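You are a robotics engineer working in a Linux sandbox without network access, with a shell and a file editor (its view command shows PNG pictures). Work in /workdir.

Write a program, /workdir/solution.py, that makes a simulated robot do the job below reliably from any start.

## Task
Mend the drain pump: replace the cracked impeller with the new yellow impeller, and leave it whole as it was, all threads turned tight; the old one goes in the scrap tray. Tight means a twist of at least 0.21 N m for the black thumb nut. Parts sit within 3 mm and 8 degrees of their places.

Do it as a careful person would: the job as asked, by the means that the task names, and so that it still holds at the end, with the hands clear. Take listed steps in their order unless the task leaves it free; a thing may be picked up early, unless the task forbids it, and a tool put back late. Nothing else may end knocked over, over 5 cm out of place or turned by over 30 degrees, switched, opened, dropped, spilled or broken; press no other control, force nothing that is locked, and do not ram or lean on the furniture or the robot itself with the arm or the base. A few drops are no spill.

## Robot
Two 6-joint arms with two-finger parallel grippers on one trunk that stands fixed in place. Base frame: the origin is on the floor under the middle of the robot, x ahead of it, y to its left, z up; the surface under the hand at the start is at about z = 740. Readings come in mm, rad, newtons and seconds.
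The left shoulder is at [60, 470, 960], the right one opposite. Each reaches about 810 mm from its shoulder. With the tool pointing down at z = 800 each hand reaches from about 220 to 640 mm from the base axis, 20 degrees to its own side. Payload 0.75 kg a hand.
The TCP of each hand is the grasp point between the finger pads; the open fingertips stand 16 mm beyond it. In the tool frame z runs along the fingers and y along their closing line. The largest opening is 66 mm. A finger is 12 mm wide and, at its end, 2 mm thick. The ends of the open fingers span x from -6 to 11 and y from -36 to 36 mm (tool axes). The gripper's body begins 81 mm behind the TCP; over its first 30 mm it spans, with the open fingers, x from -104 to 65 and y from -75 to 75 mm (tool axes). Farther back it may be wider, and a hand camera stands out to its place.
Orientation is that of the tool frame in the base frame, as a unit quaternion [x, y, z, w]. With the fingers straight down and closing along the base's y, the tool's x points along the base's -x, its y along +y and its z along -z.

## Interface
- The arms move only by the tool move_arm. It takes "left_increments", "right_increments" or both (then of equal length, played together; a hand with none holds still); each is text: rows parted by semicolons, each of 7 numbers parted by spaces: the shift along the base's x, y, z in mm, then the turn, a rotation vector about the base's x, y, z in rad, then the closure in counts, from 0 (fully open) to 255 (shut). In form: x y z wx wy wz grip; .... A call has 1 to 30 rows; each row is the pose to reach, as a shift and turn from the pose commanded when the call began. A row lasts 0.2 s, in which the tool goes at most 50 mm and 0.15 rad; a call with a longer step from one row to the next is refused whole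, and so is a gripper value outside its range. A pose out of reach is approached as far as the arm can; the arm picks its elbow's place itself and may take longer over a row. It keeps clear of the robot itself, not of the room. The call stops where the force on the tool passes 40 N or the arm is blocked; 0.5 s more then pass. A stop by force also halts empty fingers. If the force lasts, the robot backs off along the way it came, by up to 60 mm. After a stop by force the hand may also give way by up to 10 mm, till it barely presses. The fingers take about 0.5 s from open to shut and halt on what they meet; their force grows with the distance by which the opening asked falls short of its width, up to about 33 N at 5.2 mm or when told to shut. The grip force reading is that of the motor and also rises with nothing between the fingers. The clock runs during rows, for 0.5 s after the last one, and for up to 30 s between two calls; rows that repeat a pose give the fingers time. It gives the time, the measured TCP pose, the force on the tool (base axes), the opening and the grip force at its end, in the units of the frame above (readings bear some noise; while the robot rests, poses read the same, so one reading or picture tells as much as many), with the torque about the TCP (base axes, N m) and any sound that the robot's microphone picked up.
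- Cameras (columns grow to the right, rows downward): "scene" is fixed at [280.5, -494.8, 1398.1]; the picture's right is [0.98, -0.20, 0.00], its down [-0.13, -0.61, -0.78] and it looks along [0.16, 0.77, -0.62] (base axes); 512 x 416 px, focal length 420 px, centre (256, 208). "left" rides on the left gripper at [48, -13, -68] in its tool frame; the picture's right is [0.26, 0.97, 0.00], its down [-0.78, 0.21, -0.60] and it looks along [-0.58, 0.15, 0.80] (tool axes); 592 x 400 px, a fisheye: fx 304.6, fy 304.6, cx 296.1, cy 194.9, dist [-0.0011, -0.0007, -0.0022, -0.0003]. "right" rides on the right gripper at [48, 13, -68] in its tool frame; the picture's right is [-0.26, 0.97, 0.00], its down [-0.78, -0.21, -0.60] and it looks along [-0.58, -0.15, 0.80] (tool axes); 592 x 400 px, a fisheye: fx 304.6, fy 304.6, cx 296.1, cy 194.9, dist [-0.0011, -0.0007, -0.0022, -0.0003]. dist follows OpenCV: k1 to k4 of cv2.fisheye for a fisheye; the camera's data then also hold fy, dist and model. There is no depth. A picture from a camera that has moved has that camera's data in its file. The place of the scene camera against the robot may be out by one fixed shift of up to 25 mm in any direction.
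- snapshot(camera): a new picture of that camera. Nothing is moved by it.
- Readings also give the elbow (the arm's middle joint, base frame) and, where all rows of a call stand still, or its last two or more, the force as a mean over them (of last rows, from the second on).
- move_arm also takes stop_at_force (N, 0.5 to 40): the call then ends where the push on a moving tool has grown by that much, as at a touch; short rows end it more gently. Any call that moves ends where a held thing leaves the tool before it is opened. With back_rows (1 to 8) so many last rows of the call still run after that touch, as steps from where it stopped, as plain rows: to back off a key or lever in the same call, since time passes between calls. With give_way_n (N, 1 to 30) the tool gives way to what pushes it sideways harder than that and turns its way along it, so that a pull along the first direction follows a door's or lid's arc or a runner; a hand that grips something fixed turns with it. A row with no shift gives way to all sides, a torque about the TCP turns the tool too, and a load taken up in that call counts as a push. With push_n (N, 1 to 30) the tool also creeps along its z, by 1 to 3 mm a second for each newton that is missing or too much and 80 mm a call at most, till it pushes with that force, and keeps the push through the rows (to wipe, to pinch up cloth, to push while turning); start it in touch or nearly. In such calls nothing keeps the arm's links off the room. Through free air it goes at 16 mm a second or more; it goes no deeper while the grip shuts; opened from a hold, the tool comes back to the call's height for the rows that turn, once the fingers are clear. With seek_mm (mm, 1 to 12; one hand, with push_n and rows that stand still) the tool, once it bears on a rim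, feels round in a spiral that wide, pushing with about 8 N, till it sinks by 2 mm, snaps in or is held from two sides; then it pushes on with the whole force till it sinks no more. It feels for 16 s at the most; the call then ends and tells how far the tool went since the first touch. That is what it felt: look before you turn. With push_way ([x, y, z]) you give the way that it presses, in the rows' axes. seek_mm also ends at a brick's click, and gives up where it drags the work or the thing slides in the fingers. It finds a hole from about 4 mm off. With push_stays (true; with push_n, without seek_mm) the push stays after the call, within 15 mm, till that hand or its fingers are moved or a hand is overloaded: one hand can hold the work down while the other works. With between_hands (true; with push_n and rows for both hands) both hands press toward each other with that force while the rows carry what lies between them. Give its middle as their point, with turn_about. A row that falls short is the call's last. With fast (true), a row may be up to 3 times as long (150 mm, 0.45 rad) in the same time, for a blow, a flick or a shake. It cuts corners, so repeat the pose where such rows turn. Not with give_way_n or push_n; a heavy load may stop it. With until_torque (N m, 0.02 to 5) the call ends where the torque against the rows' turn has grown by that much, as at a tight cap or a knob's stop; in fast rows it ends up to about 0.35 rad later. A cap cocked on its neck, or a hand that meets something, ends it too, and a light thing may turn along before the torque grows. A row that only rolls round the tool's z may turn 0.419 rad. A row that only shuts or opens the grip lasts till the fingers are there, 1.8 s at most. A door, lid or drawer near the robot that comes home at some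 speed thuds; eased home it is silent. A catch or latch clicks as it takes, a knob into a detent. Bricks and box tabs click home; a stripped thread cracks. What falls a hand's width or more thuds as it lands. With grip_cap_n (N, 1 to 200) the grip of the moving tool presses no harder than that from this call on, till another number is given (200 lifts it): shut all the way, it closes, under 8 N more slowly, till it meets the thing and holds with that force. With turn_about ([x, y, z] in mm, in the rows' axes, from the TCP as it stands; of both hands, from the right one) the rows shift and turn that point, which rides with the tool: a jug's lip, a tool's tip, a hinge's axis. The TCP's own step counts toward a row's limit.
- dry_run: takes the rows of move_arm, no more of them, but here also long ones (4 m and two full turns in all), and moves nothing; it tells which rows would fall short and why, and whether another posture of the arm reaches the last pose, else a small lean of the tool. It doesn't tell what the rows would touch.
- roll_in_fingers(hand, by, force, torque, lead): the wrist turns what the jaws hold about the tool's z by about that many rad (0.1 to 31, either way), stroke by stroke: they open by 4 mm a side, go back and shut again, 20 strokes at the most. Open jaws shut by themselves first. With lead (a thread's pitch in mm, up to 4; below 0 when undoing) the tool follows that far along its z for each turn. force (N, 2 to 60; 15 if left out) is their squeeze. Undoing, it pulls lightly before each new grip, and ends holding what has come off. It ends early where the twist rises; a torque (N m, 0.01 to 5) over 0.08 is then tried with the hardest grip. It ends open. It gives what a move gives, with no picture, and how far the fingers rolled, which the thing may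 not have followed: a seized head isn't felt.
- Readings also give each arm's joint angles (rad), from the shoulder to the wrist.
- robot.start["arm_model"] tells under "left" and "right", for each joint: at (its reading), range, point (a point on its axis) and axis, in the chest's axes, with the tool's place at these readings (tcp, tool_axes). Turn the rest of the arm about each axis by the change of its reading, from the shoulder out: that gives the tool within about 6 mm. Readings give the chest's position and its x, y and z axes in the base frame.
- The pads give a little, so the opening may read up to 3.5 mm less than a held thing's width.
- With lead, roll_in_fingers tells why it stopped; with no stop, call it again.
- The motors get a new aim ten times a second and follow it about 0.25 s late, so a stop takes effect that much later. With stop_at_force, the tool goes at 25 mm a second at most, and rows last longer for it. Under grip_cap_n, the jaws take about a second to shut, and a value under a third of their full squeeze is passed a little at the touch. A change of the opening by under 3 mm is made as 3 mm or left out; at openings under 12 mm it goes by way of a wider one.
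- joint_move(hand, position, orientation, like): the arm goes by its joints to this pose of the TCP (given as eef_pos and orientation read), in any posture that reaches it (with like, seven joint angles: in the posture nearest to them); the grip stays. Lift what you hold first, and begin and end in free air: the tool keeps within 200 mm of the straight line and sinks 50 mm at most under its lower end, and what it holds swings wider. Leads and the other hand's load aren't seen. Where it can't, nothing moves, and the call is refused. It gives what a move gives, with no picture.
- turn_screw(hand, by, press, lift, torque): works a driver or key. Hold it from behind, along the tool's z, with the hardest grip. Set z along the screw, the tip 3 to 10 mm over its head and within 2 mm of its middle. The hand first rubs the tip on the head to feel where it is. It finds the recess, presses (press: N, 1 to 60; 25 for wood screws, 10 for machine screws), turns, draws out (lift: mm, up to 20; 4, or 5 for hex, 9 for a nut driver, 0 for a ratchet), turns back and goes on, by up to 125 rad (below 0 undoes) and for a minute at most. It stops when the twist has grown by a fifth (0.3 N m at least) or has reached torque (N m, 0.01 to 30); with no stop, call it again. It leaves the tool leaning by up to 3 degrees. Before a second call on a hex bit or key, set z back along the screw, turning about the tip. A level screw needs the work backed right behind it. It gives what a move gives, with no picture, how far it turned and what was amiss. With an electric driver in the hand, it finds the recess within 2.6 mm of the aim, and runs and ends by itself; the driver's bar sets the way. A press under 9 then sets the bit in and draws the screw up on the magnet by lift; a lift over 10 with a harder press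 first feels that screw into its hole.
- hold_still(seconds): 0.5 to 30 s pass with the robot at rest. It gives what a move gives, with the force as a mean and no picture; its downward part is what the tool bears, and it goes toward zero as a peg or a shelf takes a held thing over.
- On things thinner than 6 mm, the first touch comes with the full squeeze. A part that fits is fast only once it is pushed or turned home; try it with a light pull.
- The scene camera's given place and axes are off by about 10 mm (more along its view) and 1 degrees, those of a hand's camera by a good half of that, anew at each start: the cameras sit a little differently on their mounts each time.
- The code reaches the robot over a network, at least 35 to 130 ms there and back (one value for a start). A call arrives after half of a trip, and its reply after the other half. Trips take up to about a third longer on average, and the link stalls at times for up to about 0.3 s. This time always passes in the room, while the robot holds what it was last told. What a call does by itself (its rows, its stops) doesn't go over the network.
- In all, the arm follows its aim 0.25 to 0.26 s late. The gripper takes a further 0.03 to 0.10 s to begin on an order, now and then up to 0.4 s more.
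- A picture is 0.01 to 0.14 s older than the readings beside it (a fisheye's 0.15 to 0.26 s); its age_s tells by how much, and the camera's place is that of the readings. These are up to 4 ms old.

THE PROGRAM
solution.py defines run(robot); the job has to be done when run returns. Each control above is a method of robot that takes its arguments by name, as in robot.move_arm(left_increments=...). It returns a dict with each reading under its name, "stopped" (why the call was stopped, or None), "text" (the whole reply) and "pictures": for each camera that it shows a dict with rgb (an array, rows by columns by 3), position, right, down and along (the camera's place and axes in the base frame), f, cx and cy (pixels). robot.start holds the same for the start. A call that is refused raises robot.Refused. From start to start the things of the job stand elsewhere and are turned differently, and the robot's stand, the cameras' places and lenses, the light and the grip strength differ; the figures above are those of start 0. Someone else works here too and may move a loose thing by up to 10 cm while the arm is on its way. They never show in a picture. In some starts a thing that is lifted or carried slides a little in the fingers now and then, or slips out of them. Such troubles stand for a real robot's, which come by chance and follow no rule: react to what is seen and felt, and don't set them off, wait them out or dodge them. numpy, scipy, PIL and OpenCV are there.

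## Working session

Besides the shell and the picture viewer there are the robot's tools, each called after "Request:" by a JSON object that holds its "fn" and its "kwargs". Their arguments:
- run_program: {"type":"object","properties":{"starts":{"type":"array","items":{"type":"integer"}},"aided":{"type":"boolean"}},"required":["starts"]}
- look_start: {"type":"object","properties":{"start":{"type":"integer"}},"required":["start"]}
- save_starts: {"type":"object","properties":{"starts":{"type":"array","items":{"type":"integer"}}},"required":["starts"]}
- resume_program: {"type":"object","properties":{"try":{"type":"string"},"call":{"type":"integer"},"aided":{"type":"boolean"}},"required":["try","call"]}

Start 0 reads:
clock: 0.0
left_eef_pos: [297.2, 349.0, 1044.6]
left_orientation: [0.001, 1.0, 0.004, -0.009]
left_force: [0.3, 0.8, 0.3]
left_torque: [-0.03, -0.05, 0.03]
left_gripper_width: 66.0
left_grasp_force: 0.1
left_joint angles: [0.473, -0.29, 0.0, 1.929, 0.0, 1.524, 0.469]
left_elbow: [33.9, 482.9, 1264.1]
right_eef_pos: [286.0, 17.1, 1018.7]
right_orientation: [-0.005, 1.0, -0.011, -0.006]
right_force: [0.1, 0.4, -0.6]
right_torque: [-0.04, 0.0, -0.02]
right_gripper_width: 66.0
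right_grasp_force: 0.1
right_joint angles: [1.136, 0.799, 0.0, 0.459, 0.002, 1.909, 1.126]
right_elbow: [168.2, -236.9, 1126.1]
chest position: [0.0, -0.0, 960.0]
chest axes: [[1.0, 0.0, 0.0], [0.0, 1.0, 0.0], [0.0, 0.0, 1.0]]
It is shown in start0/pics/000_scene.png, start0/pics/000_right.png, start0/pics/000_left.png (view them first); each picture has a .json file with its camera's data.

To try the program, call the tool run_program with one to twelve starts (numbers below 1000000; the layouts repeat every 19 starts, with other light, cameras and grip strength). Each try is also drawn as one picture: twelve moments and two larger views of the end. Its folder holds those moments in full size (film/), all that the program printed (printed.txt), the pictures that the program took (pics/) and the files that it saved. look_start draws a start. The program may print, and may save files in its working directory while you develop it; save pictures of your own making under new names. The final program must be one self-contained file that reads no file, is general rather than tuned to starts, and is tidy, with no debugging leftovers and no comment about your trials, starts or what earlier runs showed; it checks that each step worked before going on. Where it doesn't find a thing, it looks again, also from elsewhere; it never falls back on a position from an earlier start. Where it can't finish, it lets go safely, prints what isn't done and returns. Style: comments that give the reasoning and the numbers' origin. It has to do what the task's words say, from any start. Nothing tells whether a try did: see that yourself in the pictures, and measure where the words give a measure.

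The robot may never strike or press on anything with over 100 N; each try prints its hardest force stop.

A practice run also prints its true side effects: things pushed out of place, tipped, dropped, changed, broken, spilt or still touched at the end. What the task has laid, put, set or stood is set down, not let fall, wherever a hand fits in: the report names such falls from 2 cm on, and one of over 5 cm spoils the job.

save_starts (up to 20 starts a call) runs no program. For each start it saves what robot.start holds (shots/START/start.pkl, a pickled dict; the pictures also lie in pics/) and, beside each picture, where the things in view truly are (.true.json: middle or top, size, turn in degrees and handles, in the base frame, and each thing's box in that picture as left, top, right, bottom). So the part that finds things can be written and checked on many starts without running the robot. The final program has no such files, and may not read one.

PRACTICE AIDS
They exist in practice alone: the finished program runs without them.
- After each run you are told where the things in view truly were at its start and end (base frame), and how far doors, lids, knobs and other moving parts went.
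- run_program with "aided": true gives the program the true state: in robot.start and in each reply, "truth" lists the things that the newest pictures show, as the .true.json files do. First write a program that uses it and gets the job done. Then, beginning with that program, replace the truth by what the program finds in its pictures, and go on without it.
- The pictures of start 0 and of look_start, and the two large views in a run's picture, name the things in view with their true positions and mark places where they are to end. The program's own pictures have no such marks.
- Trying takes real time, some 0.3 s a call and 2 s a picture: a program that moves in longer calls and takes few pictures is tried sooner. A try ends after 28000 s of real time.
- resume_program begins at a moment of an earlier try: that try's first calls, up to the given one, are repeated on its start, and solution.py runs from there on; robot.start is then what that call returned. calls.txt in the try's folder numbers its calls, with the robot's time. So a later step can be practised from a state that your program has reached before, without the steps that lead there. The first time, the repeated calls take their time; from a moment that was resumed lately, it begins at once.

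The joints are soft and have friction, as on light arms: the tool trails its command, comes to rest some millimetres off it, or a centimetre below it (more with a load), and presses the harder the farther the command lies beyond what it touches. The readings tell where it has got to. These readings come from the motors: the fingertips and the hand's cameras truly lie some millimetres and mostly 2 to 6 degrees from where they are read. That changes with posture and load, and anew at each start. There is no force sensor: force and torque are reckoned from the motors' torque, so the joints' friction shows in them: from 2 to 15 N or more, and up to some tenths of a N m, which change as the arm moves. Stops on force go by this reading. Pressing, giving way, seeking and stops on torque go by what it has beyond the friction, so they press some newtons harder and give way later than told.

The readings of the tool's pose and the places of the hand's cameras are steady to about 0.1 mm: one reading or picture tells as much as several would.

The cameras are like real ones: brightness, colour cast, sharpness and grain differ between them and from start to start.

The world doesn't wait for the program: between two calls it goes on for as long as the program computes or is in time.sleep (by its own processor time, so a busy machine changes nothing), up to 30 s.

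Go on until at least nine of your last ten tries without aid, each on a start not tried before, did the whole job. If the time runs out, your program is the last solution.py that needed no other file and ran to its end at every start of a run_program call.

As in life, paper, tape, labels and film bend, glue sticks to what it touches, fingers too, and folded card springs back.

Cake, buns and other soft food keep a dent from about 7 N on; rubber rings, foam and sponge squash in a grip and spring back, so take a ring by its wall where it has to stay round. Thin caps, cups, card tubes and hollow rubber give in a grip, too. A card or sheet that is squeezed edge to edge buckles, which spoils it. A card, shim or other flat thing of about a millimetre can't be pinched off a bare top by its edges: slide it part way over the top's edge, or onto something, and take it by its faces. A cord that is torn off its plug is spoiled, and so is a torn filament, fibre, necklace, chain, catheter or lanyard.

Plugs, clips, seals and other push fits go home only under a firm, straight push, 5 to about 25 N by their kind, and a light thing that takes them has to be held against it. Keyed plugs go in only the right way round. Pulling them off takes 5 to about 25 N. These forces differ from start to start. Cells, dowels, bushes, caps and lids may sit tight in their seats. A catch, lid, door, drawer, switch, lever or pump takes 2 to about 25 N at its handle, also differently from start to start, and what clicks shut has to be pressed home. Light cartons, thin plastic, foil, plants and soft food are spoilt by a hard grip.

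```bash
cd /workdir; ls -laR . | head -50; cat start0/pics/*.json; nproc; free -g; python3 -V; python3 -c "import cv2, scipy, numpy; print(cv2.__version__, scipy.__version__, numpy.__version__)"
```

```text
.:
total 16
drwxr-xr-x  4 agent agent 4096 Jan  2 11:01 .
drwxr-xr-x 22 root  root  4096 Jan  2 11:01 ..
drwxr-xr-x  2 agent agent 4096 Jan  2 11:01 pics
drwxr-xr-x  3 agent agent 4096 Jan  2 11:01 start0

./pics:
total 8
drwxr-xr-x 2 agent agent 4096 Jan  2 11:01 .
drwxr-xr-x 4 agent agent 4096 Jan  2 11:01 ..

./start0:
total 12
drwxr-xr-x 3 agent agent 4096 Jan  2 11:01 .
drwxr-xr-x 4 agent agent 4096 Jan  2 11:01 ..
drwxr-xr-x 2 agent agent 4096 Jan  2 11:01 pics

./start0/pics:
total 896
drwxr-xr-x 2 agent agent   4096 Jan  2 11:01 .
drwxr-xr-x 3 agent agent   4096 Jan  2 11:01 ..
-rw-r--r-- 1 agent agent    275 Jan  1  1970 000_left.json
-rw-r--r-- 1 agent agent 290769 Jan  1  1970 000_left.png
-rw-r--r-- 1 agent agent    274 Jan  1  1970 000_right.json
-rw-r--r-- 1 agent agent 275856 Jan  1  1970 000_right.png
-rw-r--r-- 1 agent agent    195 Jan  1  1970 000_scene.json
-rw-r--r-- 1 agent agent 325215 Jan  1  1970 000_scene.png
{"position": [249.7, 336.3, 1112.5], "right": [-0.2551, 0.9668, 0.0137], "down": [0.7874, 0.1994, 0.5833], "along": [0.5613, 0.1596, -0.8121], "f": 304.6, "cx": 296.1, "cy": 194.9, "fy": 304.6, "dist": [-0.0011, -0.0007, -0.0022, -0.0003], "model": "fisheye", "age_s": 0.218}{"position": [238.1, 30.3, 1087.5], "right": [0.2455, 0.9691, -0.0253], "down": [0.7855, -0.1836, 0.5909], "along": [0.568, -0.165, -0.8063], "f": 304.6, "cx": 296.1, "cy": 194.9, "fy": 304.6, "dist": [-0.0011, -0.0007, -0.0022, -0.0003], "model": "fisheye", "age_s": 0.249}{"position": [280.5, -494.8, 1398.1], "right": [0.9789, -0.2041, 0.0], "down": [-0.1272, -0.61,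 -0.7822], "along": [0.1597, 0.7657, -0.6231], "f": 420.3, "cx": 256.0, "cy": 208.0, "age_s": 0.026}2
               total        used        free      shared  buff/cache   available
Mem:               3           0           3           0           0           3
Swap:              0           0           0
Python 3.13.15
4.12.0 1.16.1 2.3.5
```

View /workdir/start0/pics/000_scene.png

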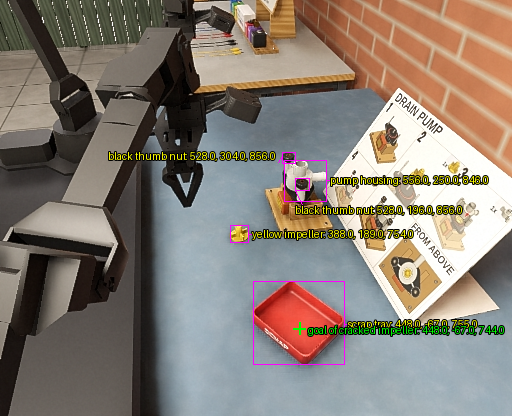

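View /workdir/start0/pics/000_right.png

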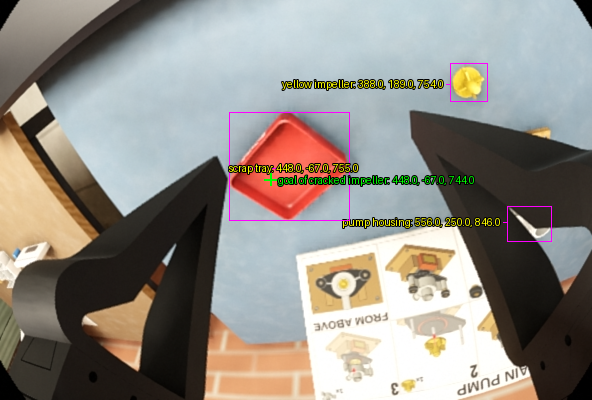

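View /workdir/start0/pics/000_left.png

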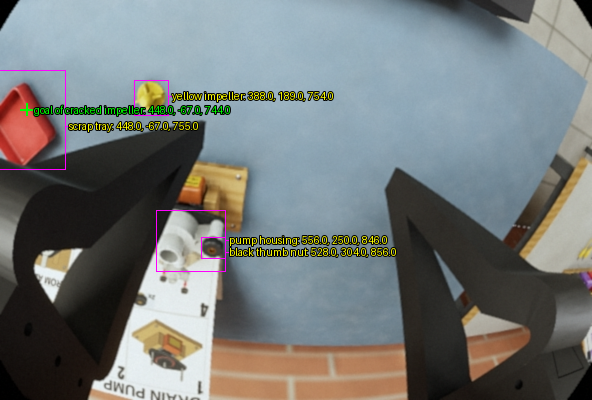

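Request:
{"fn": "save_starts", "kwargs": {"starts": [0,1,2,3,4,5,6,7,8,9,10,11,12,13,14,15,16,17,18]}}

```text
shots/0: start.pkl, pics/000_scene.true.json, pics/000_right.true.json, pics/000_left.true.json
shots/1: start.pkl, pics/000_scene.true.json, pics/000_right.true.json, pics/000_left.true.json
shots/2: start.pkl, pics/000_scene.true.json, pics/000_right.true.json, pics/000_left.true.json
shots/3: start.pkl, pics/000_scene.true.json, pics/000_right.true.json, pics/000_left.true.json
shots/4: start.pkl, pics/000_scene.true.json, pics/000_right.true.json, pics/000_left.true.json
shots/5: start.pkl, pics/000_scene.true.json, pics/000_right.true.json, pics/000_left.true.json
shots/6: start.pkl, pics/000_scene.true.json, pics/000_right.true.json, pics/000_left.true.json
shots/7: start.pkl, pics/000_scene.true.json, pics/000_right.true.json, pics/000_left.true.json
shots/8: start.pkl, pics/000_scene.true.json, pics/000_right.true.json, pics/000_left.true.json
shots/9: start.pkl, pics/000_scene.true.json, pics/000_right.true.json, pics/000_left.true.json
shots/10: start.pkl, pics/000_scene.true.json, pics/000_right.true.json, pics/000_left.true.json
shots/11: start.pkl, pics/000_scene.true.json, pics/000_right.true.json, pics/000_left.true.json
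shots/12: start.pkl, pics/000_scene.true.json, pics/000_right.true.json, pics/000_left.true.json
shots/13: start.pkl, pics/000_scene.true.json, pics/000_right.true.json, pics/000_left.true.json
shots/14: start.pkl, pics/000_scene.true.json, pics/000_right.true.json, pics/000_left.true.json
shots/15: start.pkl, pics/000_scene.true.json, pics/000_right.true.json, pics/000_left.true.json
shots/16: start.pkl, pics/000_scene.true.json, pics/000_right.true.json, pics/000_left.true.json
shots/17: start.pkl, pics/000_scene.true.json, pics/000_right.true.json, pics/000_left.true.json
shots/18: start.pkl, pics/000_scene.true.json, pics/000_right.true.json, pics/000_left.true.json
```

Request:
{"fn": "look_start", "kwargs": {"start": 1}}

```text
clock: 0.0
left_eef_pos: [399.8, 293.7, 1066.1]
left_orientation: [0.0, 1.0, 0.005, -0.009]
left_force: [-0.6, -0.6, -0.3]
left_torque: [-0.01, -0.02, 0.01]
left_gripper_width: 66.0
left_grasp_force: 0.1
left_joint angles: [0.478, 0.094, 0.0, 1.435, 0.0, 1.635, 0.478]
left_elbow: [137.9, 430.1, 1253.1]
right_eef_pos: [286.5, 2.1, 1019.2]
right_orientation: [-0.005, 1.0, -0.011, -0.006]
right_force: [-0.4, -0.4, 0.2]
right_torque: [-0.02, 0.02, 0.02]
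right_gripper_width: 66.0
right_grasp_force: 0.0
right_joint angles: [1.122, 0.684, 0.0, 0.674, 0.002, 1.812, 1.112]
right_elbow: [161.9, -258.1, 1155.0]
chest position: [-0.0, -0.0, 959.9]
chest axes: [[1.0, 0.0, 0.0], [0.0, 1.0, 0.0], [0.0, 0.0, 1.0]]
pictures: runs/002_start1/pics/000_scene.png, runs/002_start1/pics/000_right.png, runs/002_start1/pics/000_left.png
```

```bash
cd /workdir; cat shots/0/pics/000_scene.true.json; echo; python3 -c "
import pickle
d=pickle.load(open('shots/0/start.pkl','rb'))
for k,v in d.items():
    if k=='pictures':
        for c,p in v.items(): print(c,{a:(b.shape if hasattr(b,'shape') and a=='rgb' else b) for a,b in p.items()})
    else: print(k,repr(v))
"
python3 -c "
from PIL import Image
W=Image.new('RGB',(512*4,416*3))
for i in range(12):
    W.paste(Image.open(f'shots/{i}/pics/000_scene.png'),((i%4)*512,(i//4)*416))
W.save('/tmp/m1.png')
W=Image.new('RGB',(512*4,416*2))
for i in range(12,19):
    W.paste(Image.open(f'shots/{i}/pics/000_scene.png'),(((i-12)%4)*512,((i-12)//4)*416))
W.save('/tmp/m2.png')
"
```

```text
{"time_s": 0.0, "things": [{"name": "yellow impeller", "centre": [388.0, 189.0, 754.0], "size": [41.0, 41.0, 29.0], "yaw": 108.0, "tilt": 0, "foot_top_z": [740.0, 769.0], "box": [230, 225, 248, 242]}, {"name": "pump housing", "centre": [556.0, 250.0, 846.0], "size": [125.0, 90.0, 56.0], "yaw": -90.0, "tilt": 0, "foot_top_z": [818.0, 874.0], "box": [284, 160, 326, 201]}, {"name": "black thumb nut", "centre": [528.0, 304.0, 856.0], "size": [28.0, 28.0, 17.0], "yaw": -90.0, "tilt": 0, "foot_top_z": [848.0, 865.0], "box": [282, 152, 295, 163]}, {"name": "black thumb nut", "centre": [528.0, 196.0, 856.0], "size": [28.0, 28.0, 17.0], "yaw": -90.0, "tilt": 0, "foot_top_z": [848.0, 865.0], "box": [295, 178, 309, 190]}, {"name":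 "drain scrap", "top": [448.0, -67.0, 744.0], "size": [124.0, 104.0], "yaw": -57.0}, {"name": "scrap tray", "centre": [448.0, -67.0, 755.0], "size": [130.0, 110.0, 30.0], "yaw": -57.0, "tilt": 0, "foot_top_z": [740.0, 770.0], "box": [253, 281, 344, 364]}]}
stopped None
text 'clock: 0.0\nleft_eef_pos: [297.2, 349.0, 1044.6]\nleft_orientation: [0.001, 1.0, 0.004, -0.009]\nleft_force: [0.3, 0.8, 0.3]\nleft_torque: [-0.03, -0.05, 0.03]\nleft_gripper_width: 66.0\nleft_grasp_force: 0.1\nleft_joint angles: [0.473, -0.29, 0.0, 1.929, 0.0, 1.524, 0.469]\nleft_elbow: [33.9, 482.9, 1264.1]\nright_eef_pos: [286.0, 17.1, 1018.7]\nright_orientation: [-0.005, 1.0, -0.011, -0.006]\nright_force: [0.1, 0.4, -0.6]\nright_torque: [-0.04, 0.0, -0.02]\nright_gripper_width: 66.0\nright_grasp_force: 0.1\nright_joint angles: [1.136, 0.799, 0.0, 0.459, 0.002, 1.909, 1.126]\nright_elbow: [168.2, -236.9, 1126.1]\nchest position: [0.0, -0.0, 960.0]\nchest axes: [[1.0, 0.0, 0.0], [0.0, 1.0, 0.0], [0.0, 0.0, 1.0]]'
clock 0.0
left_eef_pos [297.2, 349.0, 1044.6]
left_orientation [0.001, 1.0, 0.004, -0.009]
left_force [0.3, 0.8, 0.3]
left_torque [-0.03, -0.05, 0.03]
left_gripper_width 66.0
left_grasp_force 0.1
left_joint angles [0.473, -0.29, 0.0, 1.929, 0.0, 1.524, 0.469]
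left_elbow [33.9, 482.9, 1264.1]
right_eef_pos [286.0, 17.1, 1018.7]
right_orientation [-0.005, 1.0, -0.011, -0.006]
right_force [0.1, 0.4, -0.6]
right_torque [-0.04, 0.0, -0.02]
right_gripper_width 66.0
right_grasp_force 0.1
right_joint angles [1.136, 0.799, 0.0, 0.459, 0.002, 1.909, 1.126]
right_elbow [168.2, -236.9, 1126.1]
chest position [0.0, -0.0, 960.0]
chest axes [[1.0, 0.0, 0.0], [0.0, 1.0, 0.0], [0.0, 0.0, 1.0]]
scene {'position': array([ 280.5, -494.8, 1398.1]), 'right': array([ 0.9789, -0.2041,  0.    ]), 'down': array([-0.1272, -0.61  , -0.7822]), 'along': array([ 0.1597,  0.7657, -0.6231]), 'f': 420.3, 'cx': 256.0, 'cy': 208.0, 'age_s': 0.026, 'rgb': (416, 512, 3)}
right {'position': array([ 238.1,   30.3, 1087.5]), 'right': array([ 0.2455,  0.9691, -0.0253]), 'down': array([ 0.7855, -0.1836,  0.5909]), 'along': array([ 0.568 , -0.165 , -0.8063]), 'f': 304.6, 'cx': 296.1, 'cy': 194.9, 'fy': 304.6, 'dist': array([-0.0011, -0.0007, -0.0022, -0.0003]), 'model': 'fisheye', 'age_s': 0.249, 'rgb': (400, 592, 3)}
left {'position': array([ 249.7,  336.3, 1112.5]), 'right': array([-0.2551,  0.9668,  0.0137]), 'down': array([0.7874, 0.1994, 0.5833]), 'along': array([ 0.5613,  0.1596, -0.8121]), 'f': 304.6, 'cx': 296.1, 'cy': 194.9, 'fy': 304.6, 'dist': array([-0.0011, -0.0007, -0.0022, -0.0003]), 'model': 'fisheye', 'age_s': 0.218, 'rgb': (400, 592, 3)}
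arm_model {'left': {'at': [0.47229, -0.29042, 0.00017, 1.92859, 0.00035, 1.52385, 0.47019], 'range': [[-3.05433, 3.05433], [-1.81514, 1.22173], [0.0, 0.0], [0.03491, 3.10669], [-3.05433, 3.05433], [-1.8326, 2.19911], [-3.05433, 3.05433]], 'point': [[60.0, 470.0, -48.1], [60.0, 470.0, 0.0], [60.0, 470.0, 0.0], [34.3, 483.1, 304.5], [212.0, 392.3, 291.0], [300.9, 346.9, 284.3], [298.9, 347.9, 179.6]], 'axis': [[0.0, 0.0, -1.0], [0.455, 0.8905, 0.0], [0.0, 0.0, 0.0], [0.455, 0.8905, 0.0], [-0.8885, 0.4539, 0.0674], [0.455, 0.8905, -0.0003], [0.0184, -0.0091, 0.9998]], 'slides': [False, False, False, False, False, False, False], 'tcp': [297.3, 348.7, 84.6], 'tool_axes': [[-0.9998, 0.0014, 0.0176], [0.0015, 1.0, 0.009], [-0.0176, 0.0091, -0.9998]]}, 'right': {'at': [1.13586, 0.79988, 0.0, 0.4585, 0.00157, 1.90887, 1.12521], 'range': [[-3.05433, 3.05433], [-1.81514, 1.22173], [0.0, 0.0], [0.03491, 3.10669], [-3.05433, 3.05433], [-1.8326, 2.19911], [-3.05433, 3.05433]], 'point': [[60.0, -470.0, -48.0], [60.0, -470.0, 0.0], [60.0, -470.0, 0.0], [168.2, -237.2, 166.3], [248.4, -64.6, 227.8], [288.5, 21.7, 258.5], [287.2, 19.3, 153.8]], 'axis': [[0.0, 0.0, 1.0], [-0.9069, 0.4214, 0.0], [0.0, 0.0, 0.0], [-0.9069, 0.4214, 0.0], [0.401, 0.863, 0.3073], [-0.9071, 0.421, 0.0015], [-0.0122, -0.0227, -0.9997]], 'slides': [False, False, False, False, False, False, False], 'tcp': [286.1, 17.2, 58.8], 'tool_axes': [[-0.9999, -0.0102, 0.0116], [-0.0105, 0.9997, -0.0226], [-0.0114, -0.0227, -0.9997]]}}
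```

View /tmp/m1.png

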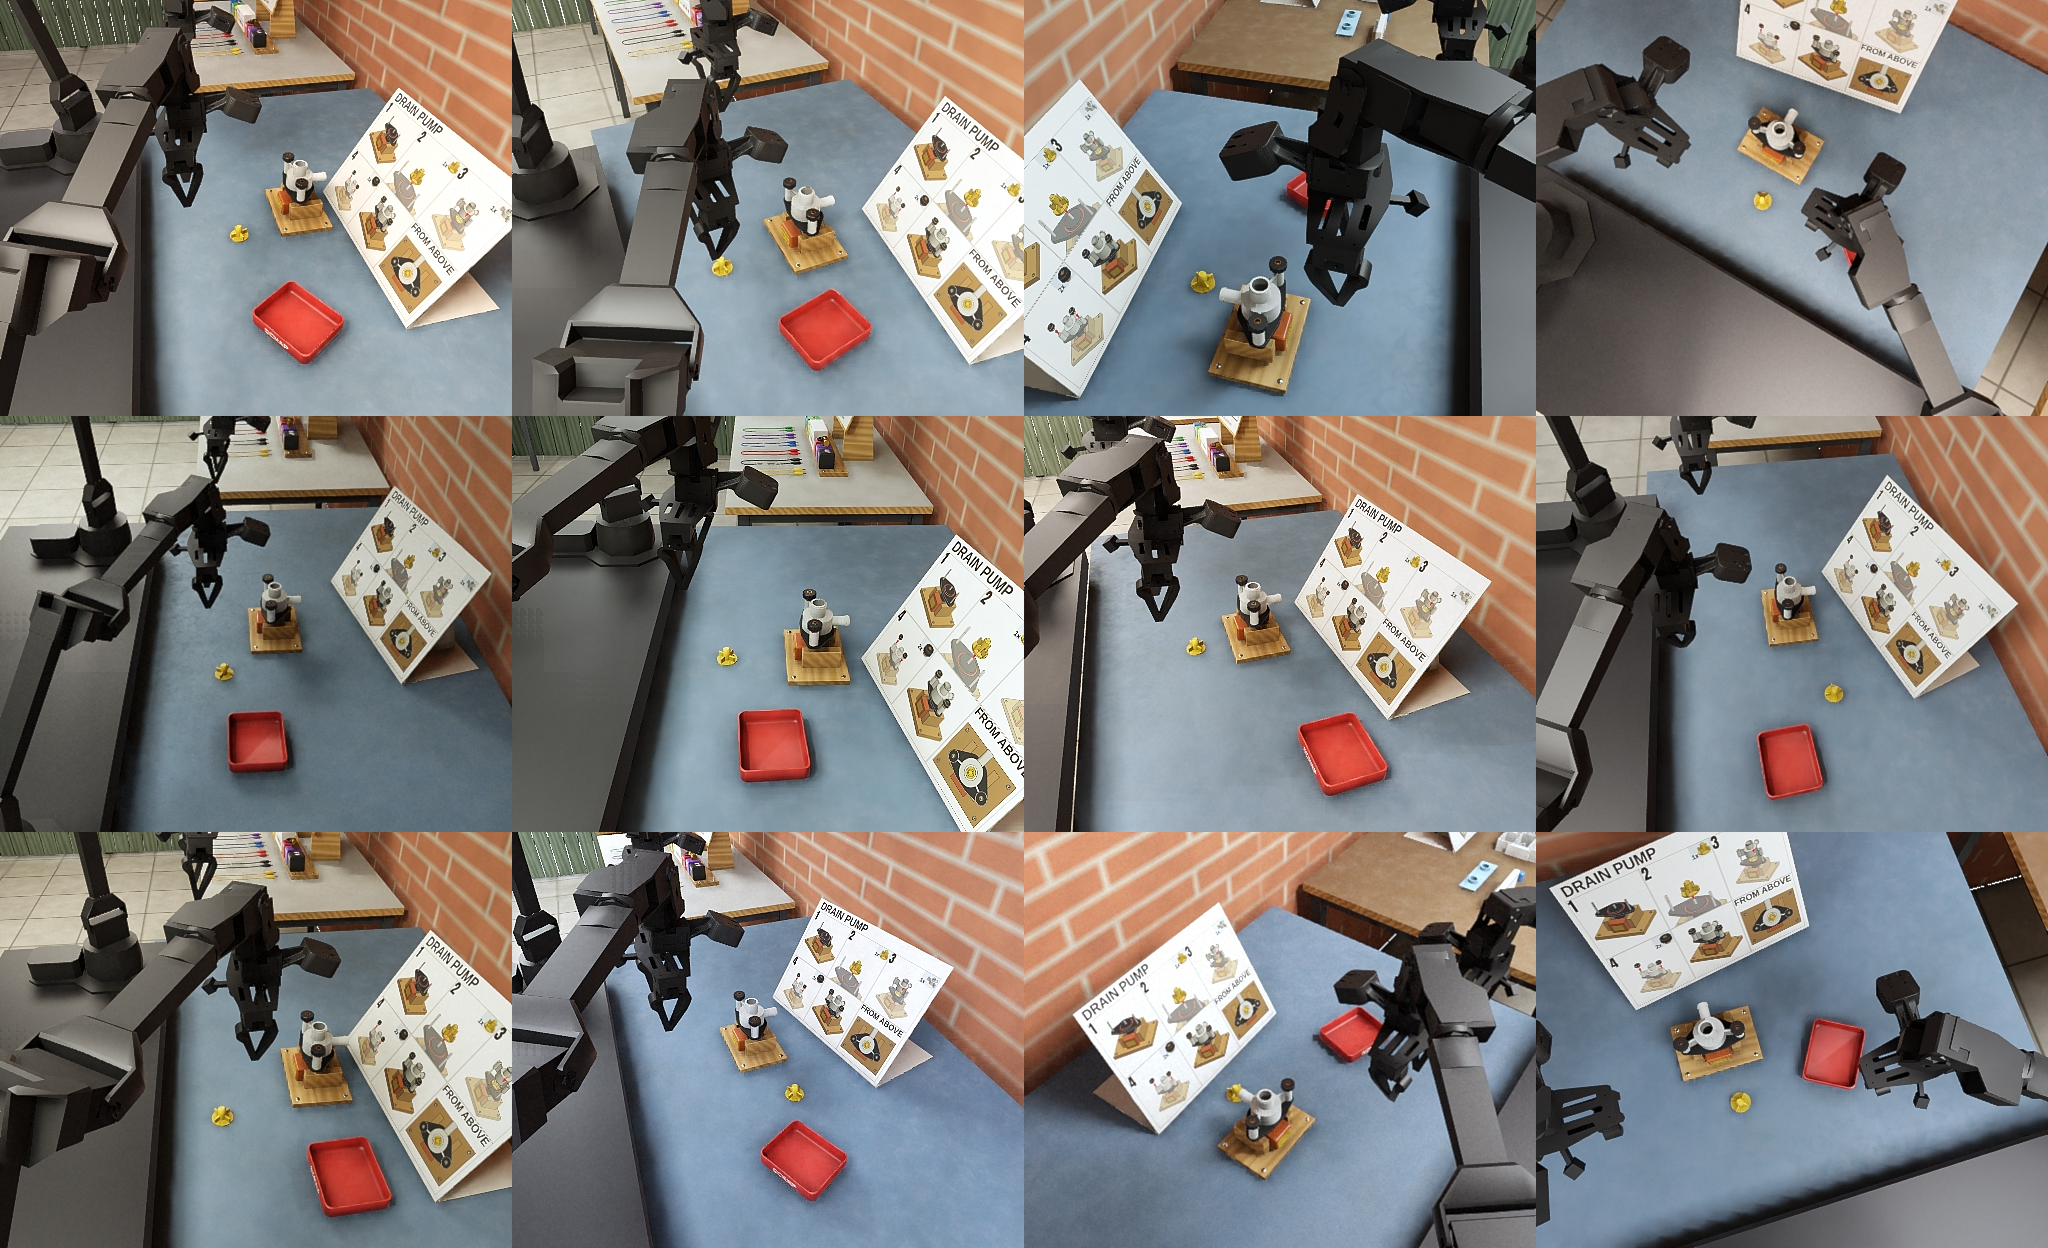

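```bash
cd /workdir; python3 -c "
import pickle,json,glob
for i in range(19):
    d=pickle.load(open(f'shots/{i}/start.pkl','rb'))
    T={}
    for c in ['scene','left','right']:
        for t in json.load(open(f'shots/{i}/pics/000_{c}.true.json'))['things']:
            T[(t['name'],tuple(t.get('centre',t.get('top'))))]=t
    print(i,'L',d['left_eef_pos'],'R',d['right_eef_pos'],'cam',d['pictures']['scene']['position'],d['pictures']['scene']['f'], 'sh',d['arm_model']['left']['point'][1],d['arm_model']['right']['point'][1],d['chest position'] if 'chest position' in d else '', d['pictures']['left']['f'], d['pictures']['left']['rgb'].shape)
    for k,t in sorted(T.items()):
        if k[0]!='drain scrap': print('    ',k[0],k[1],t['size'],t['yaw'])
"
```

```text
0 L [297.2, 349.0, 1044.6] R [286.0, 17.1, 1018.7] cam [ 280.5 -494.8 1398.1] 420.3 sh [60.0, 470.0, 0.0] [60.0, -470.0, 0.0] [0.0, -0.0, 960.0] 304.6 (400, 592, 3)
     black thumb nut (528.0, 196.0, 856.0) [28.0, 28.0, 17.0] -90.0
     black thumb nut (528.0, 304.0, 856.0) [28.0, 28.0, 17.0] -90.0
     pump housing (556.0, 250.0, 846.0) [125.0, 90.0, 56.0] -90.0
     scrap tray (448.0, -67.0, 755.0) [130.0, 110.0, 30.0] -57.0
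     yellow impeller (388.0, 189.0, 754.0) [41.0, 41.0, 29.0] 108.0
1 L [399.8, 293.7, 1066.1] R [286.5, 2.1, 1019.2] cam [ 179.7 -469.4 1471.4] 492.0 sh [60.0, 470.0, 0.0] [60.0, -470.0, 0.0] [-0.0, -0.0, 959.9] 304.6 (400, 592, 3)
     black thumb nut (528.0, 146.0, 856.0) [28.0, 28.0, 17.0] -90.0
     black thumb nut (528.0, 254.0, 856.0) [28.0, 28.0, 17.0] -90.0
     pump housing (556.0, 200.0, 846.0) [125.0, 90.0, 56.0] -90.0
     scrap tray (470.0, -30.0, 755.0) [130.0, 110.0, 30.0] -167.0
     yellow impeller (352.0, 189.0, 754.0) [41.0, 41.0, 29.0] -167.0
2 L [366.1, 314.9, 1083.3] R [279.4, -73.5, 1079.1] cam [ 345.4  644.2 1485.2] 531.9 sh [60.0, 470.0, 0.0] [60.0, -470.0, 0.0] [-0.0, -0.1, 960.0] 304.6 (400, 592, 3)
     black thumb nut (478.0, 146.0, 856.0) [28.0, 28.0, 17.0] -90.0
     black thumb nut (478.0, 254.0, 856.0) [28.0, 28.0, 17.0] -90.0
     pump housing (506.0, 200.0, 846.0) [125.0, 90.0, 56.0] -90.0
     scrap tray (460.0, -163.0, 755.0) [130.0, 110.0, 30.0] -117.0
     yellow impeller (619.0, 124.0, 754.0) [41.0, 41.0, 29.0] -129.0
3 L [320.2, 270.5, 1090.0] R [347.2, -54.7, 1019.5] cam [2.7690e+02 2.0000e-01 1.7436e+03] 422.2 sh [60.0, 470.0, 0.0] [60.0, -470.0, 0.0] [-0.0, 0.1, 960.1] 304.6 (400, 592, 3)
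     black thumb nut (478.0, 96.0, 856.0) [28.0, 28.0, 17.0] -90.0
     black thumb nut (478.0, 204.0, 856.0) [28.0, 28.0, 17.0] -90.0
     cracked impeller (490.0, 150.0, 836.0) [41.0, 41.0, 29.0] -90.0
     pump housing (506.0, 150.0, 846.0) [125.0, 90.0, 56.0] -90.0
     scrap tray (402.0, -120.0, 755.0) [130.0, 110.0, 30.0] 48.0
     yellow impeller (355.0, 121.0, 754.0) [41.0, 41.0, 29.0] 161.0
4 L [368.7, 332.5, 1099.8] R [350.1, -25.5, 1019.4] cam [ 377.5 -894.4 1632.7] 571.5 sh [60.0, 470.0, 0.0] [60.0, -470.0, 0.0] [-0.0, 0.1, 960.0] 304.6 (400, 592, 3)
     black thumb nut (478.0, 146.0, 856.0) [28.0, 28.0, 17.0] -90.0
     black thumb nut (478.0, 254.0, 856.0) [28.0, 28.0, 17.0] -90.0
     pump housing (506.0, 200.0, 846.0) [125.0, 90.0, 56.0] -90.0
     scrap tray (428.0, -159.0, 755.0) [130.0, 110.0, 30.0] -90.0
     yellow impeller (367.0, 51.0, 754.0) [41.0, 41.0, 29.0] 63.0
5 L [289.7, 204.4, 1142.3] R [283.6, -52.7, 1064.7] cam [ 377.2 -668.2 1408.6] 511.6 sh [60.0, 470.0, 0.0] [60.0, -470.0, 0.0] [-0.0, 0.1, 960.0] 304.6 (400, 592, 3)
     black thumb nut (478.0, 96.0, 856.0) [28.0, 28.0, 17.0] -90.0
     black thumb nut (478.0, 204.0, 856.0) [28.0, 28.0, 17.0] -90.0
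     pump housing (506.0, 150.0, 846.0) [125.0, 90.0, 56.0] -90.0
     scrap tray (395.0, -93.0, 755.0) [130.0, 110.0, 30.0] -87.0
     yellow impeller (311.0, 147.0, 754.0) [41.0, 41.0, 29.0] -126.0
6 L [297.4, 192.4, 1087.8] R [349.8, -31.1, 1019.2] cam [ 337.  -610.  1392.9] 453.4 sh [60.0, 470.0, 0.0] [60.0, -470.0, 0.0] [0.2, -0.3, 960.1] 304.6 (400, 592, 3)
     black thumb nut (528.0, 146.0, 856.0) [28.0, 28.0, 17.0] -90.0
     black thumb nut (528.0, 254.0, 856.0) [28.0, 28.0, 17.0] -90.0
     pump housing (556.0, 200.0, 846.0) [125.0, 90.0, 56.0] -90.0
     scrap tray (594.0, -168.0, 755.0) [130.0, 110.0, 30.0] -88.0
     yellow impeller (405.0, 190.0, 754.0) [41.0, 41.0, 29.0] -60.0
7 L [323.4, 266.6, 1120.8] R [285.6, -32.2, 1071.1] cam [ 370.  -425.9 1593.7] 423.5 sh [60.0, 470.0, 0.0] [60.0, -470.0, 0.0] [-0.1, -0.1, 959.9] 304.6 (400, 592, 3)
     black thumb nut (478.0, 146.0, 856.0) [28.0, 28.0, 17.0] -90.0
     black thumb nut (478.0, 254.0, 856.0) [28.0, 28.0, 17.0] -90.0
     pump housing (506.0, 200.0, 846.0) [125.0, 90.0, 56.0] -90.0
     scrap tray (433.0, -166.0, 755.0) [130.0, 110.0, 30.0] -87.0
     yellow impeller (557.0, -29.0, 754.0) [41.0, 41.0, 29.0] 6.0
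8 L [276.1, 221.7, 1139.8] R [347.5, -54.3, 1019.0] cam [ 277.7 -560.7 1450. ] 481.5 sh [60.0, 470.0, 0.0] [60.0, -470.0, 0.0] [0.1, 0.2, 959.9] 304.6 (400, 592, 3)
     black thumb nut (478.0, 96.0, 856.0) [28.0, 28.0, 17.0] -90.0
     black thumb nut (478.0, 204.0, 856.0) [28.0, 28.0, 17.0] -90.0
     pump housing (506.0, 150.0, 846.0) [125.0, 90.0, 56.0] -90.0
     pump leaflet (699.0, 53.0, 873.0) [420.0, 193.0, 265.0] -84.0
     scrap tray (494.0, -108.0, 755.0) [130.0, 110.0, 30.0] -87.0
     yellow impeller (292.0, 54.0, 754.0) [41.0, 41.0, 29.0] 42.0
9 L [303.0, 184.1, 1104.9] R [278.3, -78.1, 1063.7] cam [ 229.8 -590.  1425.2] 418.5 sh [60.0, 470.0, 0.0] [60.0, -470.0, 0.0] [0.0, 0.0, 960.1] 304.6 (400, 592, 3)
     black thumb nut (478.0, 96.0, 856.0) [28.0, 28.0, 17.0] -90.0
     black thumb nut (478.0, 204.0, 856.0) [28.0, 28.0, 17.0] -90.0
     pump housing (506.0, 150.0, 846.0) [125.0, 90.0, 56.0] -90.0
     scrap tray (464.0, -204.0, 755.0) [130.0, 110.0, 30.0] -64.0
     yellow impeller (521.0, -39.0, 754.0) [41.0, 41.0, 29.0] -153.0
10 L [291.3, 202.0, 1116.7] R [284.5, -43.6, 1050.5] cam [ 110.7  702.2 1768.4] 571.5 sh [60.0, 470.0, 0.0] [60.0, -470.0, 0.0] [-0.1, 0.1, 960.0] 304.6 (400, 592, 3)
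     black thumb nut (528.0, 146.0, 856.0) [28.0, 28.0, 17.0] -90.0
     black thumb nut (528.0, 254.0, 856.0) [28.0, 28.0, 17.0] -90.0
     pump housing (556.0, 200.0, 846.0) [125.0, 90.0, 56.0] -90.0
     scrap tray (540.0, -131.0, 755.0) [130.0, 110.0, 30.0] -105.0
     yellow impeller (656.0, 159.0, 754.0) [41.0, 41.0, 29.0] -164.0
11 L [388.9, 409.3, 1090.9] R [350.3, -24.9, 1019.3] cam [ 272.5  181.4 1705.5] 464.2 sh [60.0, 470.0, 0.0] [60.0, -470.0, 0.0] [-0.1, -0.0, 959.7] 304.6 (400, 592, 3)
     black thumb nut (528.0, 196.0, 856.0) [28.0, 28.0, 17.0] -90.0
     black thumb nut (528.0, 304.0, 856.0) [28.0, 28.0, 17.0] -90.0
     cracked impeller (540.0, 250.0, 836.0) [41.0, 41.0, 29.0] -90.0
     pump housing (556.0, 250.0, 846.0) [125.0, 90.0, 56.0] -90.0
     scrap tray (445.0, 22.0, 755.0) [130.0, 110.0, 30.0] -29.0
     yellow impeller (406.0, 234.0, 754.0) [41.0, 41.0, 29.0] -129.0
12 L [358.0, 215.9, 1021.7] R [349.6, -39.4, 1019.3] cam [ 261.3 -830.1 1661.2] 571.5 sh [60.0, 470.0, 0.0] [60.0, -470.0, 0.0] [0.1, 0.1, 960.0] 304.6 (400, 592, 3)
     black thumb nut (478.0, 96.0, 856.0) [28.0, 28.0, 17.0] -90.0
     black thumb nut (478.0, 204.0, 856.0) [28.0, 28.0, 17.0] -90.0
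     pump housing (506.0, 150.0, 846.0) [125.0, 90.0, 56.0] -90.0
     scrap tray (405.0, -119.0, 755.0) [130.0, 110.0, 30.0] 36.0
     yellow impeller (595.0, 147.0, 754.0) [41.0, 41.0, 29.0] -94.0
13 L [292.8, 299.4, 1145.4] R [394.4, -470.2, 1033.6] cam [ 161.8  675.2 1516.9] 571.5 sh [60.0, 470.0, 0.0] [60.0, -470.0, 0.0] [0.1, 0.1, 960.1] 304.6 (400, 592, 3)
     black thumb nut (528.0, 196.0, 856.0) [28.0, 28.0, 17.0] -90.0
     black thumb nut (528.0, 304.0, 856.0) [28.0, 28.0, 17.0] -90.0
     front panel (490.0, -820.0, 773.0) [30.0, 170.0, 66.0] 0.0
     pump housing (556.0, 250.0, 846.0) [125.0, 90.0, 56.0] -90.0
     yellow impeller (391.0, 279.0, 754.0) [41.0, 41.0, 29.0] -39.0
14 L [345.0, 236.6, 1048.2] R [344.2, -74.0, 1019.5] cam [ 241.1 -629.8 1324.4] 508.0 sh [60.0, 470.0, 0.0] [60.0, -470.0, 0.0] [-0.0, -0.1, 960.0] 304.6 (400, 592, 3)
     black thumb nut (478.0, 96.0, 856.0) [28.0, 28.0, 17.0] -90.0
     black thumb nut (478.0, 204.0, 856.0) [28.0, 28.0, 17.0] -90.0
     pump housing (506.0, 150.0, 846.0) [125.0, 90.0, 56.0] -90.0
     scrap tray (548.0, -97.0, 755.0) [130.0, 110.0, 30.0] -37.0
     yellow impeller (379.0, 22.0, 754.0) [41.0, 41.0, 29.0] 25.0
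15 L [299.5, 190.0, 1134.2] R [272.9, -93.5, 1064.4] cam [  31.8  592.7 1889.3] 571.5 sh [60.0, 470.0, 0.0] [60.0, -470.0, 0.0] [0.0, -0.1, 960.0] 304.6 (400, 592, 3)
     black thumb nut (478.0, 96.0, 856.0) [28.0, 28.0, 17.0] -90.0
     black thumb nut (478.0, 204.0, 856.0) [28.0, 28.0, 17.0] -90.0
     pump housing (506.0, 150.0, 846.0) [125.0, 90.0, 56.0] -90.0
     scrap tray (510.0, -177.0, 755.0) [130.0, 110.0, 30.0] -93.0
     yellow impeller (513.0, 7.0, 754.0) [41.0, 41.0, 29.0] 0.0
16 L [389.6, 277.8, 1066.2] R [344.1, -74.9, 1019.5] cam [ 156.1  694.5 1345.1] 571.5 sh [60.0, 470.0, 0.0] [60.0, -470.0, 0.0] [-0.2, 0.1, 960.0] 304.6 (400, 592, 3)
     black thumb nut (478.0, 146.0, 856.0) [28.0, 28.0, 17.0] -90.0
     black thumb nut (478.0, 254.0, 856.0) [28.0, 28.0, 17.0] -90.0
     pump housing (506.0, 200.0, 846.0) [125.0, 90.0, 56.0] -90.0
     scrap tray (505.0, -127.0, 755.0) [130.0, 110.0, 30.0] -56.0
     yellow impeller (391.0, 81.0, 754.0) [41.0, 41.0, 29.0] 105.0
17 L [329.2, 418.1, 1056.9] R [286.8, -5.3, 1019.4] cam [ 223.4 -465.8 1427.3] 435.1 sh [60.0, 470.0, 0.0] [60.0, -470.0, 0.0] [0.2, -0.0, 959.9] 304.6 (400, 592, 3)
     black thumb nut (528.0, 196.0, 856.0) [28.0, 28.0, 17.0] -90.0
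     black thumb nut (528.0, 304.0, 856.0) [28.0, 28.0, 17.0] -90.0
     pump housing (556.0, 250.0, 846.0) [125.0, 90.0, 56.0] -90.0
     scrap tray (416.0, -51.0, 755.0) [130.0, 110.0, 30.0] -79.0
     yellow impeller (545.0, 416.0, 754.0) [41.0, 41.0, 29.0] -45.0
18 L [294.8, 197.5, 1112.0] R [342.7, -78.7, 1019.9] cam [  47.   583.1 1848.3] 571.5 sh [60.0, 470.0, 0.0] [60.0, -470.0, 0.0] [-0.1, -0.2, 960.1] 304.6 (400, 592, 3)
     black thumb nut (528.0, 96.0, 856.0) [28.0, 28.0, 17.0] -90.0
     black thumb nut (528.0, 204.0, 856.0) [28.0, 28.0, 17.0] -90.0
     pump housing (556.0, 150.0, 846.0) [125.0, 90.0, 56.0] -90.0
     scrap tray (526.0, -148.0, 755.0) [130.0, 110.0, 30.0] -130.0
     yellow impeller (396.0, 127.0, 754.0) [41.0, 41.0, 29.0] 163.0
```

View /tmp/m2.png

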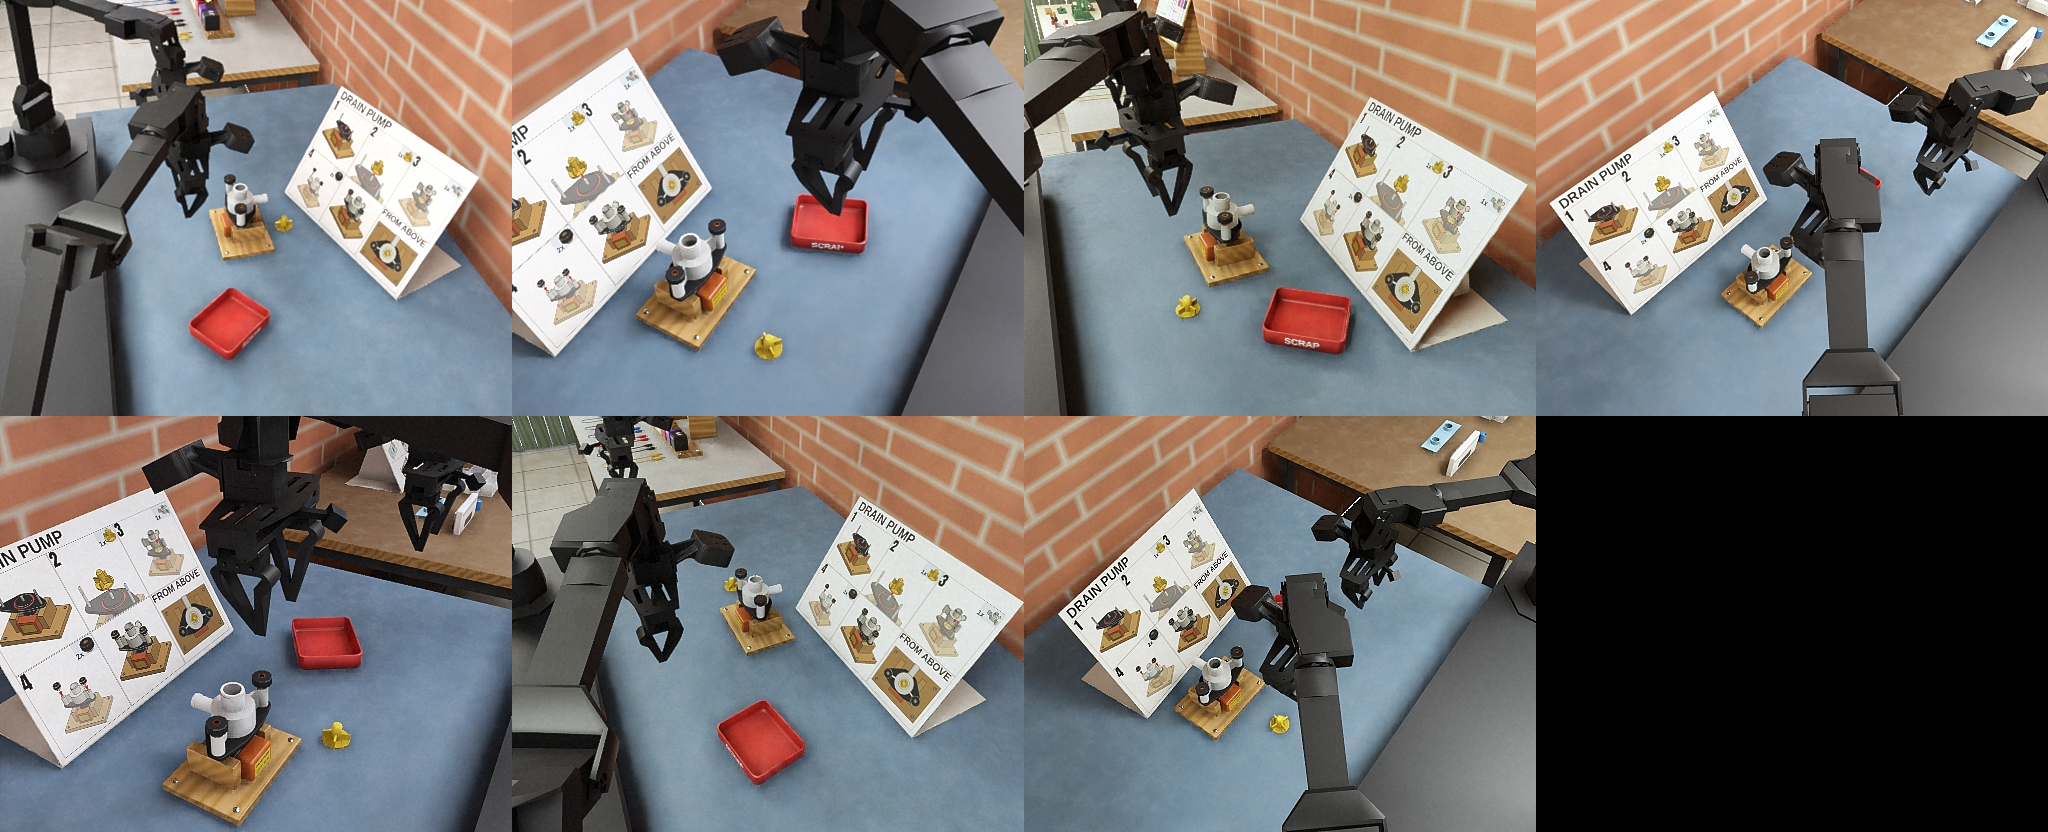

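```bash
mkdir -p /workdir/dev && cd /workdir && cat > dev/base0.py <<'EOF'
import numpy as np, cv2, pickle, os, time
from scipy.spatial.transform import Rotation as Rot
np.set_printoptions(precision=2, suppress=True, linewidth=160)
DOWN = np.diag([-1.0, 1.0, -1.0])
def Rz(a): return Rot.from_rotvec([0,0,a]).as_matrix()
def Ry(a): return Rot.from_rotvec([0,a,0]).as_matrix()
def Rx(a): return Rot.from_rotvec([a,0,0]).as_matrix()
def rv(R): return Rot.from_matrix(R).as_rotvec()
LOG=[]
class Arm:
    def __init__(s, robot, side):
        s.robot=robot; s.side=side; s.grip=0; s.take(robot.start)
    def take(s, r):
        s.r=r
        s.p=np.array(r[s.side+'_eef_pos'],float); s.R=Rot.from_quat(r[s.side+'_orientation']).as_matrix()
        s.w=r[s.side+'_gripper_width']; s.f=np.array(r[s.side+'_force']); s.t=np.array(r[s.side+'_torque'])
        return r
    def rows(s, rows, **kw):
        txt='; '.join(' '.join('%.4f'%v for v in r[:6])+' %d'%r[6] for r in rows)
        r=s.take(s.robot.move_arm(**{s.side+'_increments':txt}, **kw))
        return r
    def rel(s, d=(0,0,0), w=(0,0,0), grip=None, step=30., astep=0.12, hold=0, **kw):
        if grip is not None: s.grip=grip
        d=np.array(d,float); w=np.array(w,float)
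        n=int(max(1,np.ceil(np.linalg.norm(d)/step),np.ceil(np.linalg.norm(w)/astep)))
        rows=[list(d*(i+1)/n)+list(w*(i+1)/n)+[s.grip] for i in range(n)]
        rows+= [rows[-1]]*hold
        return s.rows(rows, **kw)
    def goto(s,p,R=None,it=1,**kw):
        for i in range(it):
            r=s.rel(np.array(p)-s.p, (0,0,0) if R is None else rv(R@s.R.T), **kw)
        return r
    def say(s,tag=''):
        print(tag,'t=%.1f'%s.r['clock'],'p',s.p,'rot',np.degrees(rv(s.R@DOWN.T)),'w',s.w,'F',s.f,'T',s.t,'stop',s.r['stopped'],'q',s.r[s.side+'_joint angles'])
    def snap(s,tag,cam=None):
        r=s.robot.snapshot(camera=cam or s.side)
        pic=r['pictures'][cam or s.side]
        pickle.dump(dict(pic=pic,p=s.p,R=s.R,r={k:v for k,v in s.r.items() if k!='pictures'},truth=r.get('truth')),open(tag+'.pkl','wb'))
        cv2.imwrite(tag+'.png',pic['rgb'][:,:,::-1])
        return pic
EOF
cat dev/base0.py > solution.py; cat >> solution.py <<'EOF'
def run(robot):
    print(os.getcwd(), __file__, os.path.exists('/workdir/dev'))
    print(robot.start.get('truth'))
    L=Arm(robot,'left'); R=Arm(robot,'right')
    R.goto([300,-350,1050],DOWN); R.say('R')
    print(R.r['text']); print(R.r.keys(), R.r['pictures'].keys())
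    P=np.array([490,150,0.])
    L.goto(P+[-20,0,980],DOWN); L.say(); L.snap('a0')
    L.goto(P+[-20,0,980],DOWN); L.say()
    L.goto(P+[-20,0,980],DOWN); L.say()
    L.goto(P+[-30,0,920],DOWN); L.say(); L.snap('a1')
    L.goto(P+[0,0,920],DOWN); L.say(); L.snap('a2')
    L.goto(P+[30,0,920],Ry(0.5)@DOWN); L.say(); L.snap('a3')
    L.goto(P+[-80,0,920],Ry(-0.3)@DOWN); L.say(); L.snap('a4')
    L.goto(P+[-110,0,850],Ry(-0.7)@DOWN); L.say(); L.snap('a5')
    L.goto(P+[-50,0,980],Ry(-0.3)@DOWN); L.say()
    L.goto(P+[60,0,980],Ry(-0.5)@DOWN); L.say(); L.snap('a6')
    L.goto(P+[60,-120,960],Ry(-0.5)@DOWN); L.say(); L.snap('a7')
    L.goto([355,121,980],DOWN); L.say()
    L.goto([355,121,820],DOWN); L.say(); L.snap('a8')
    L.goto([375,121,810],Ry(0.5)@DOWN); L.say(); L.snap('a9')
    L.rel(grip=255); L.say(); L.snap('a10')
    L.rel(grip=128); L.say(); L.snap('a11')
    print(robot.snapshot(camera='left')['text'])
EOF
```

```text
(no output)
```

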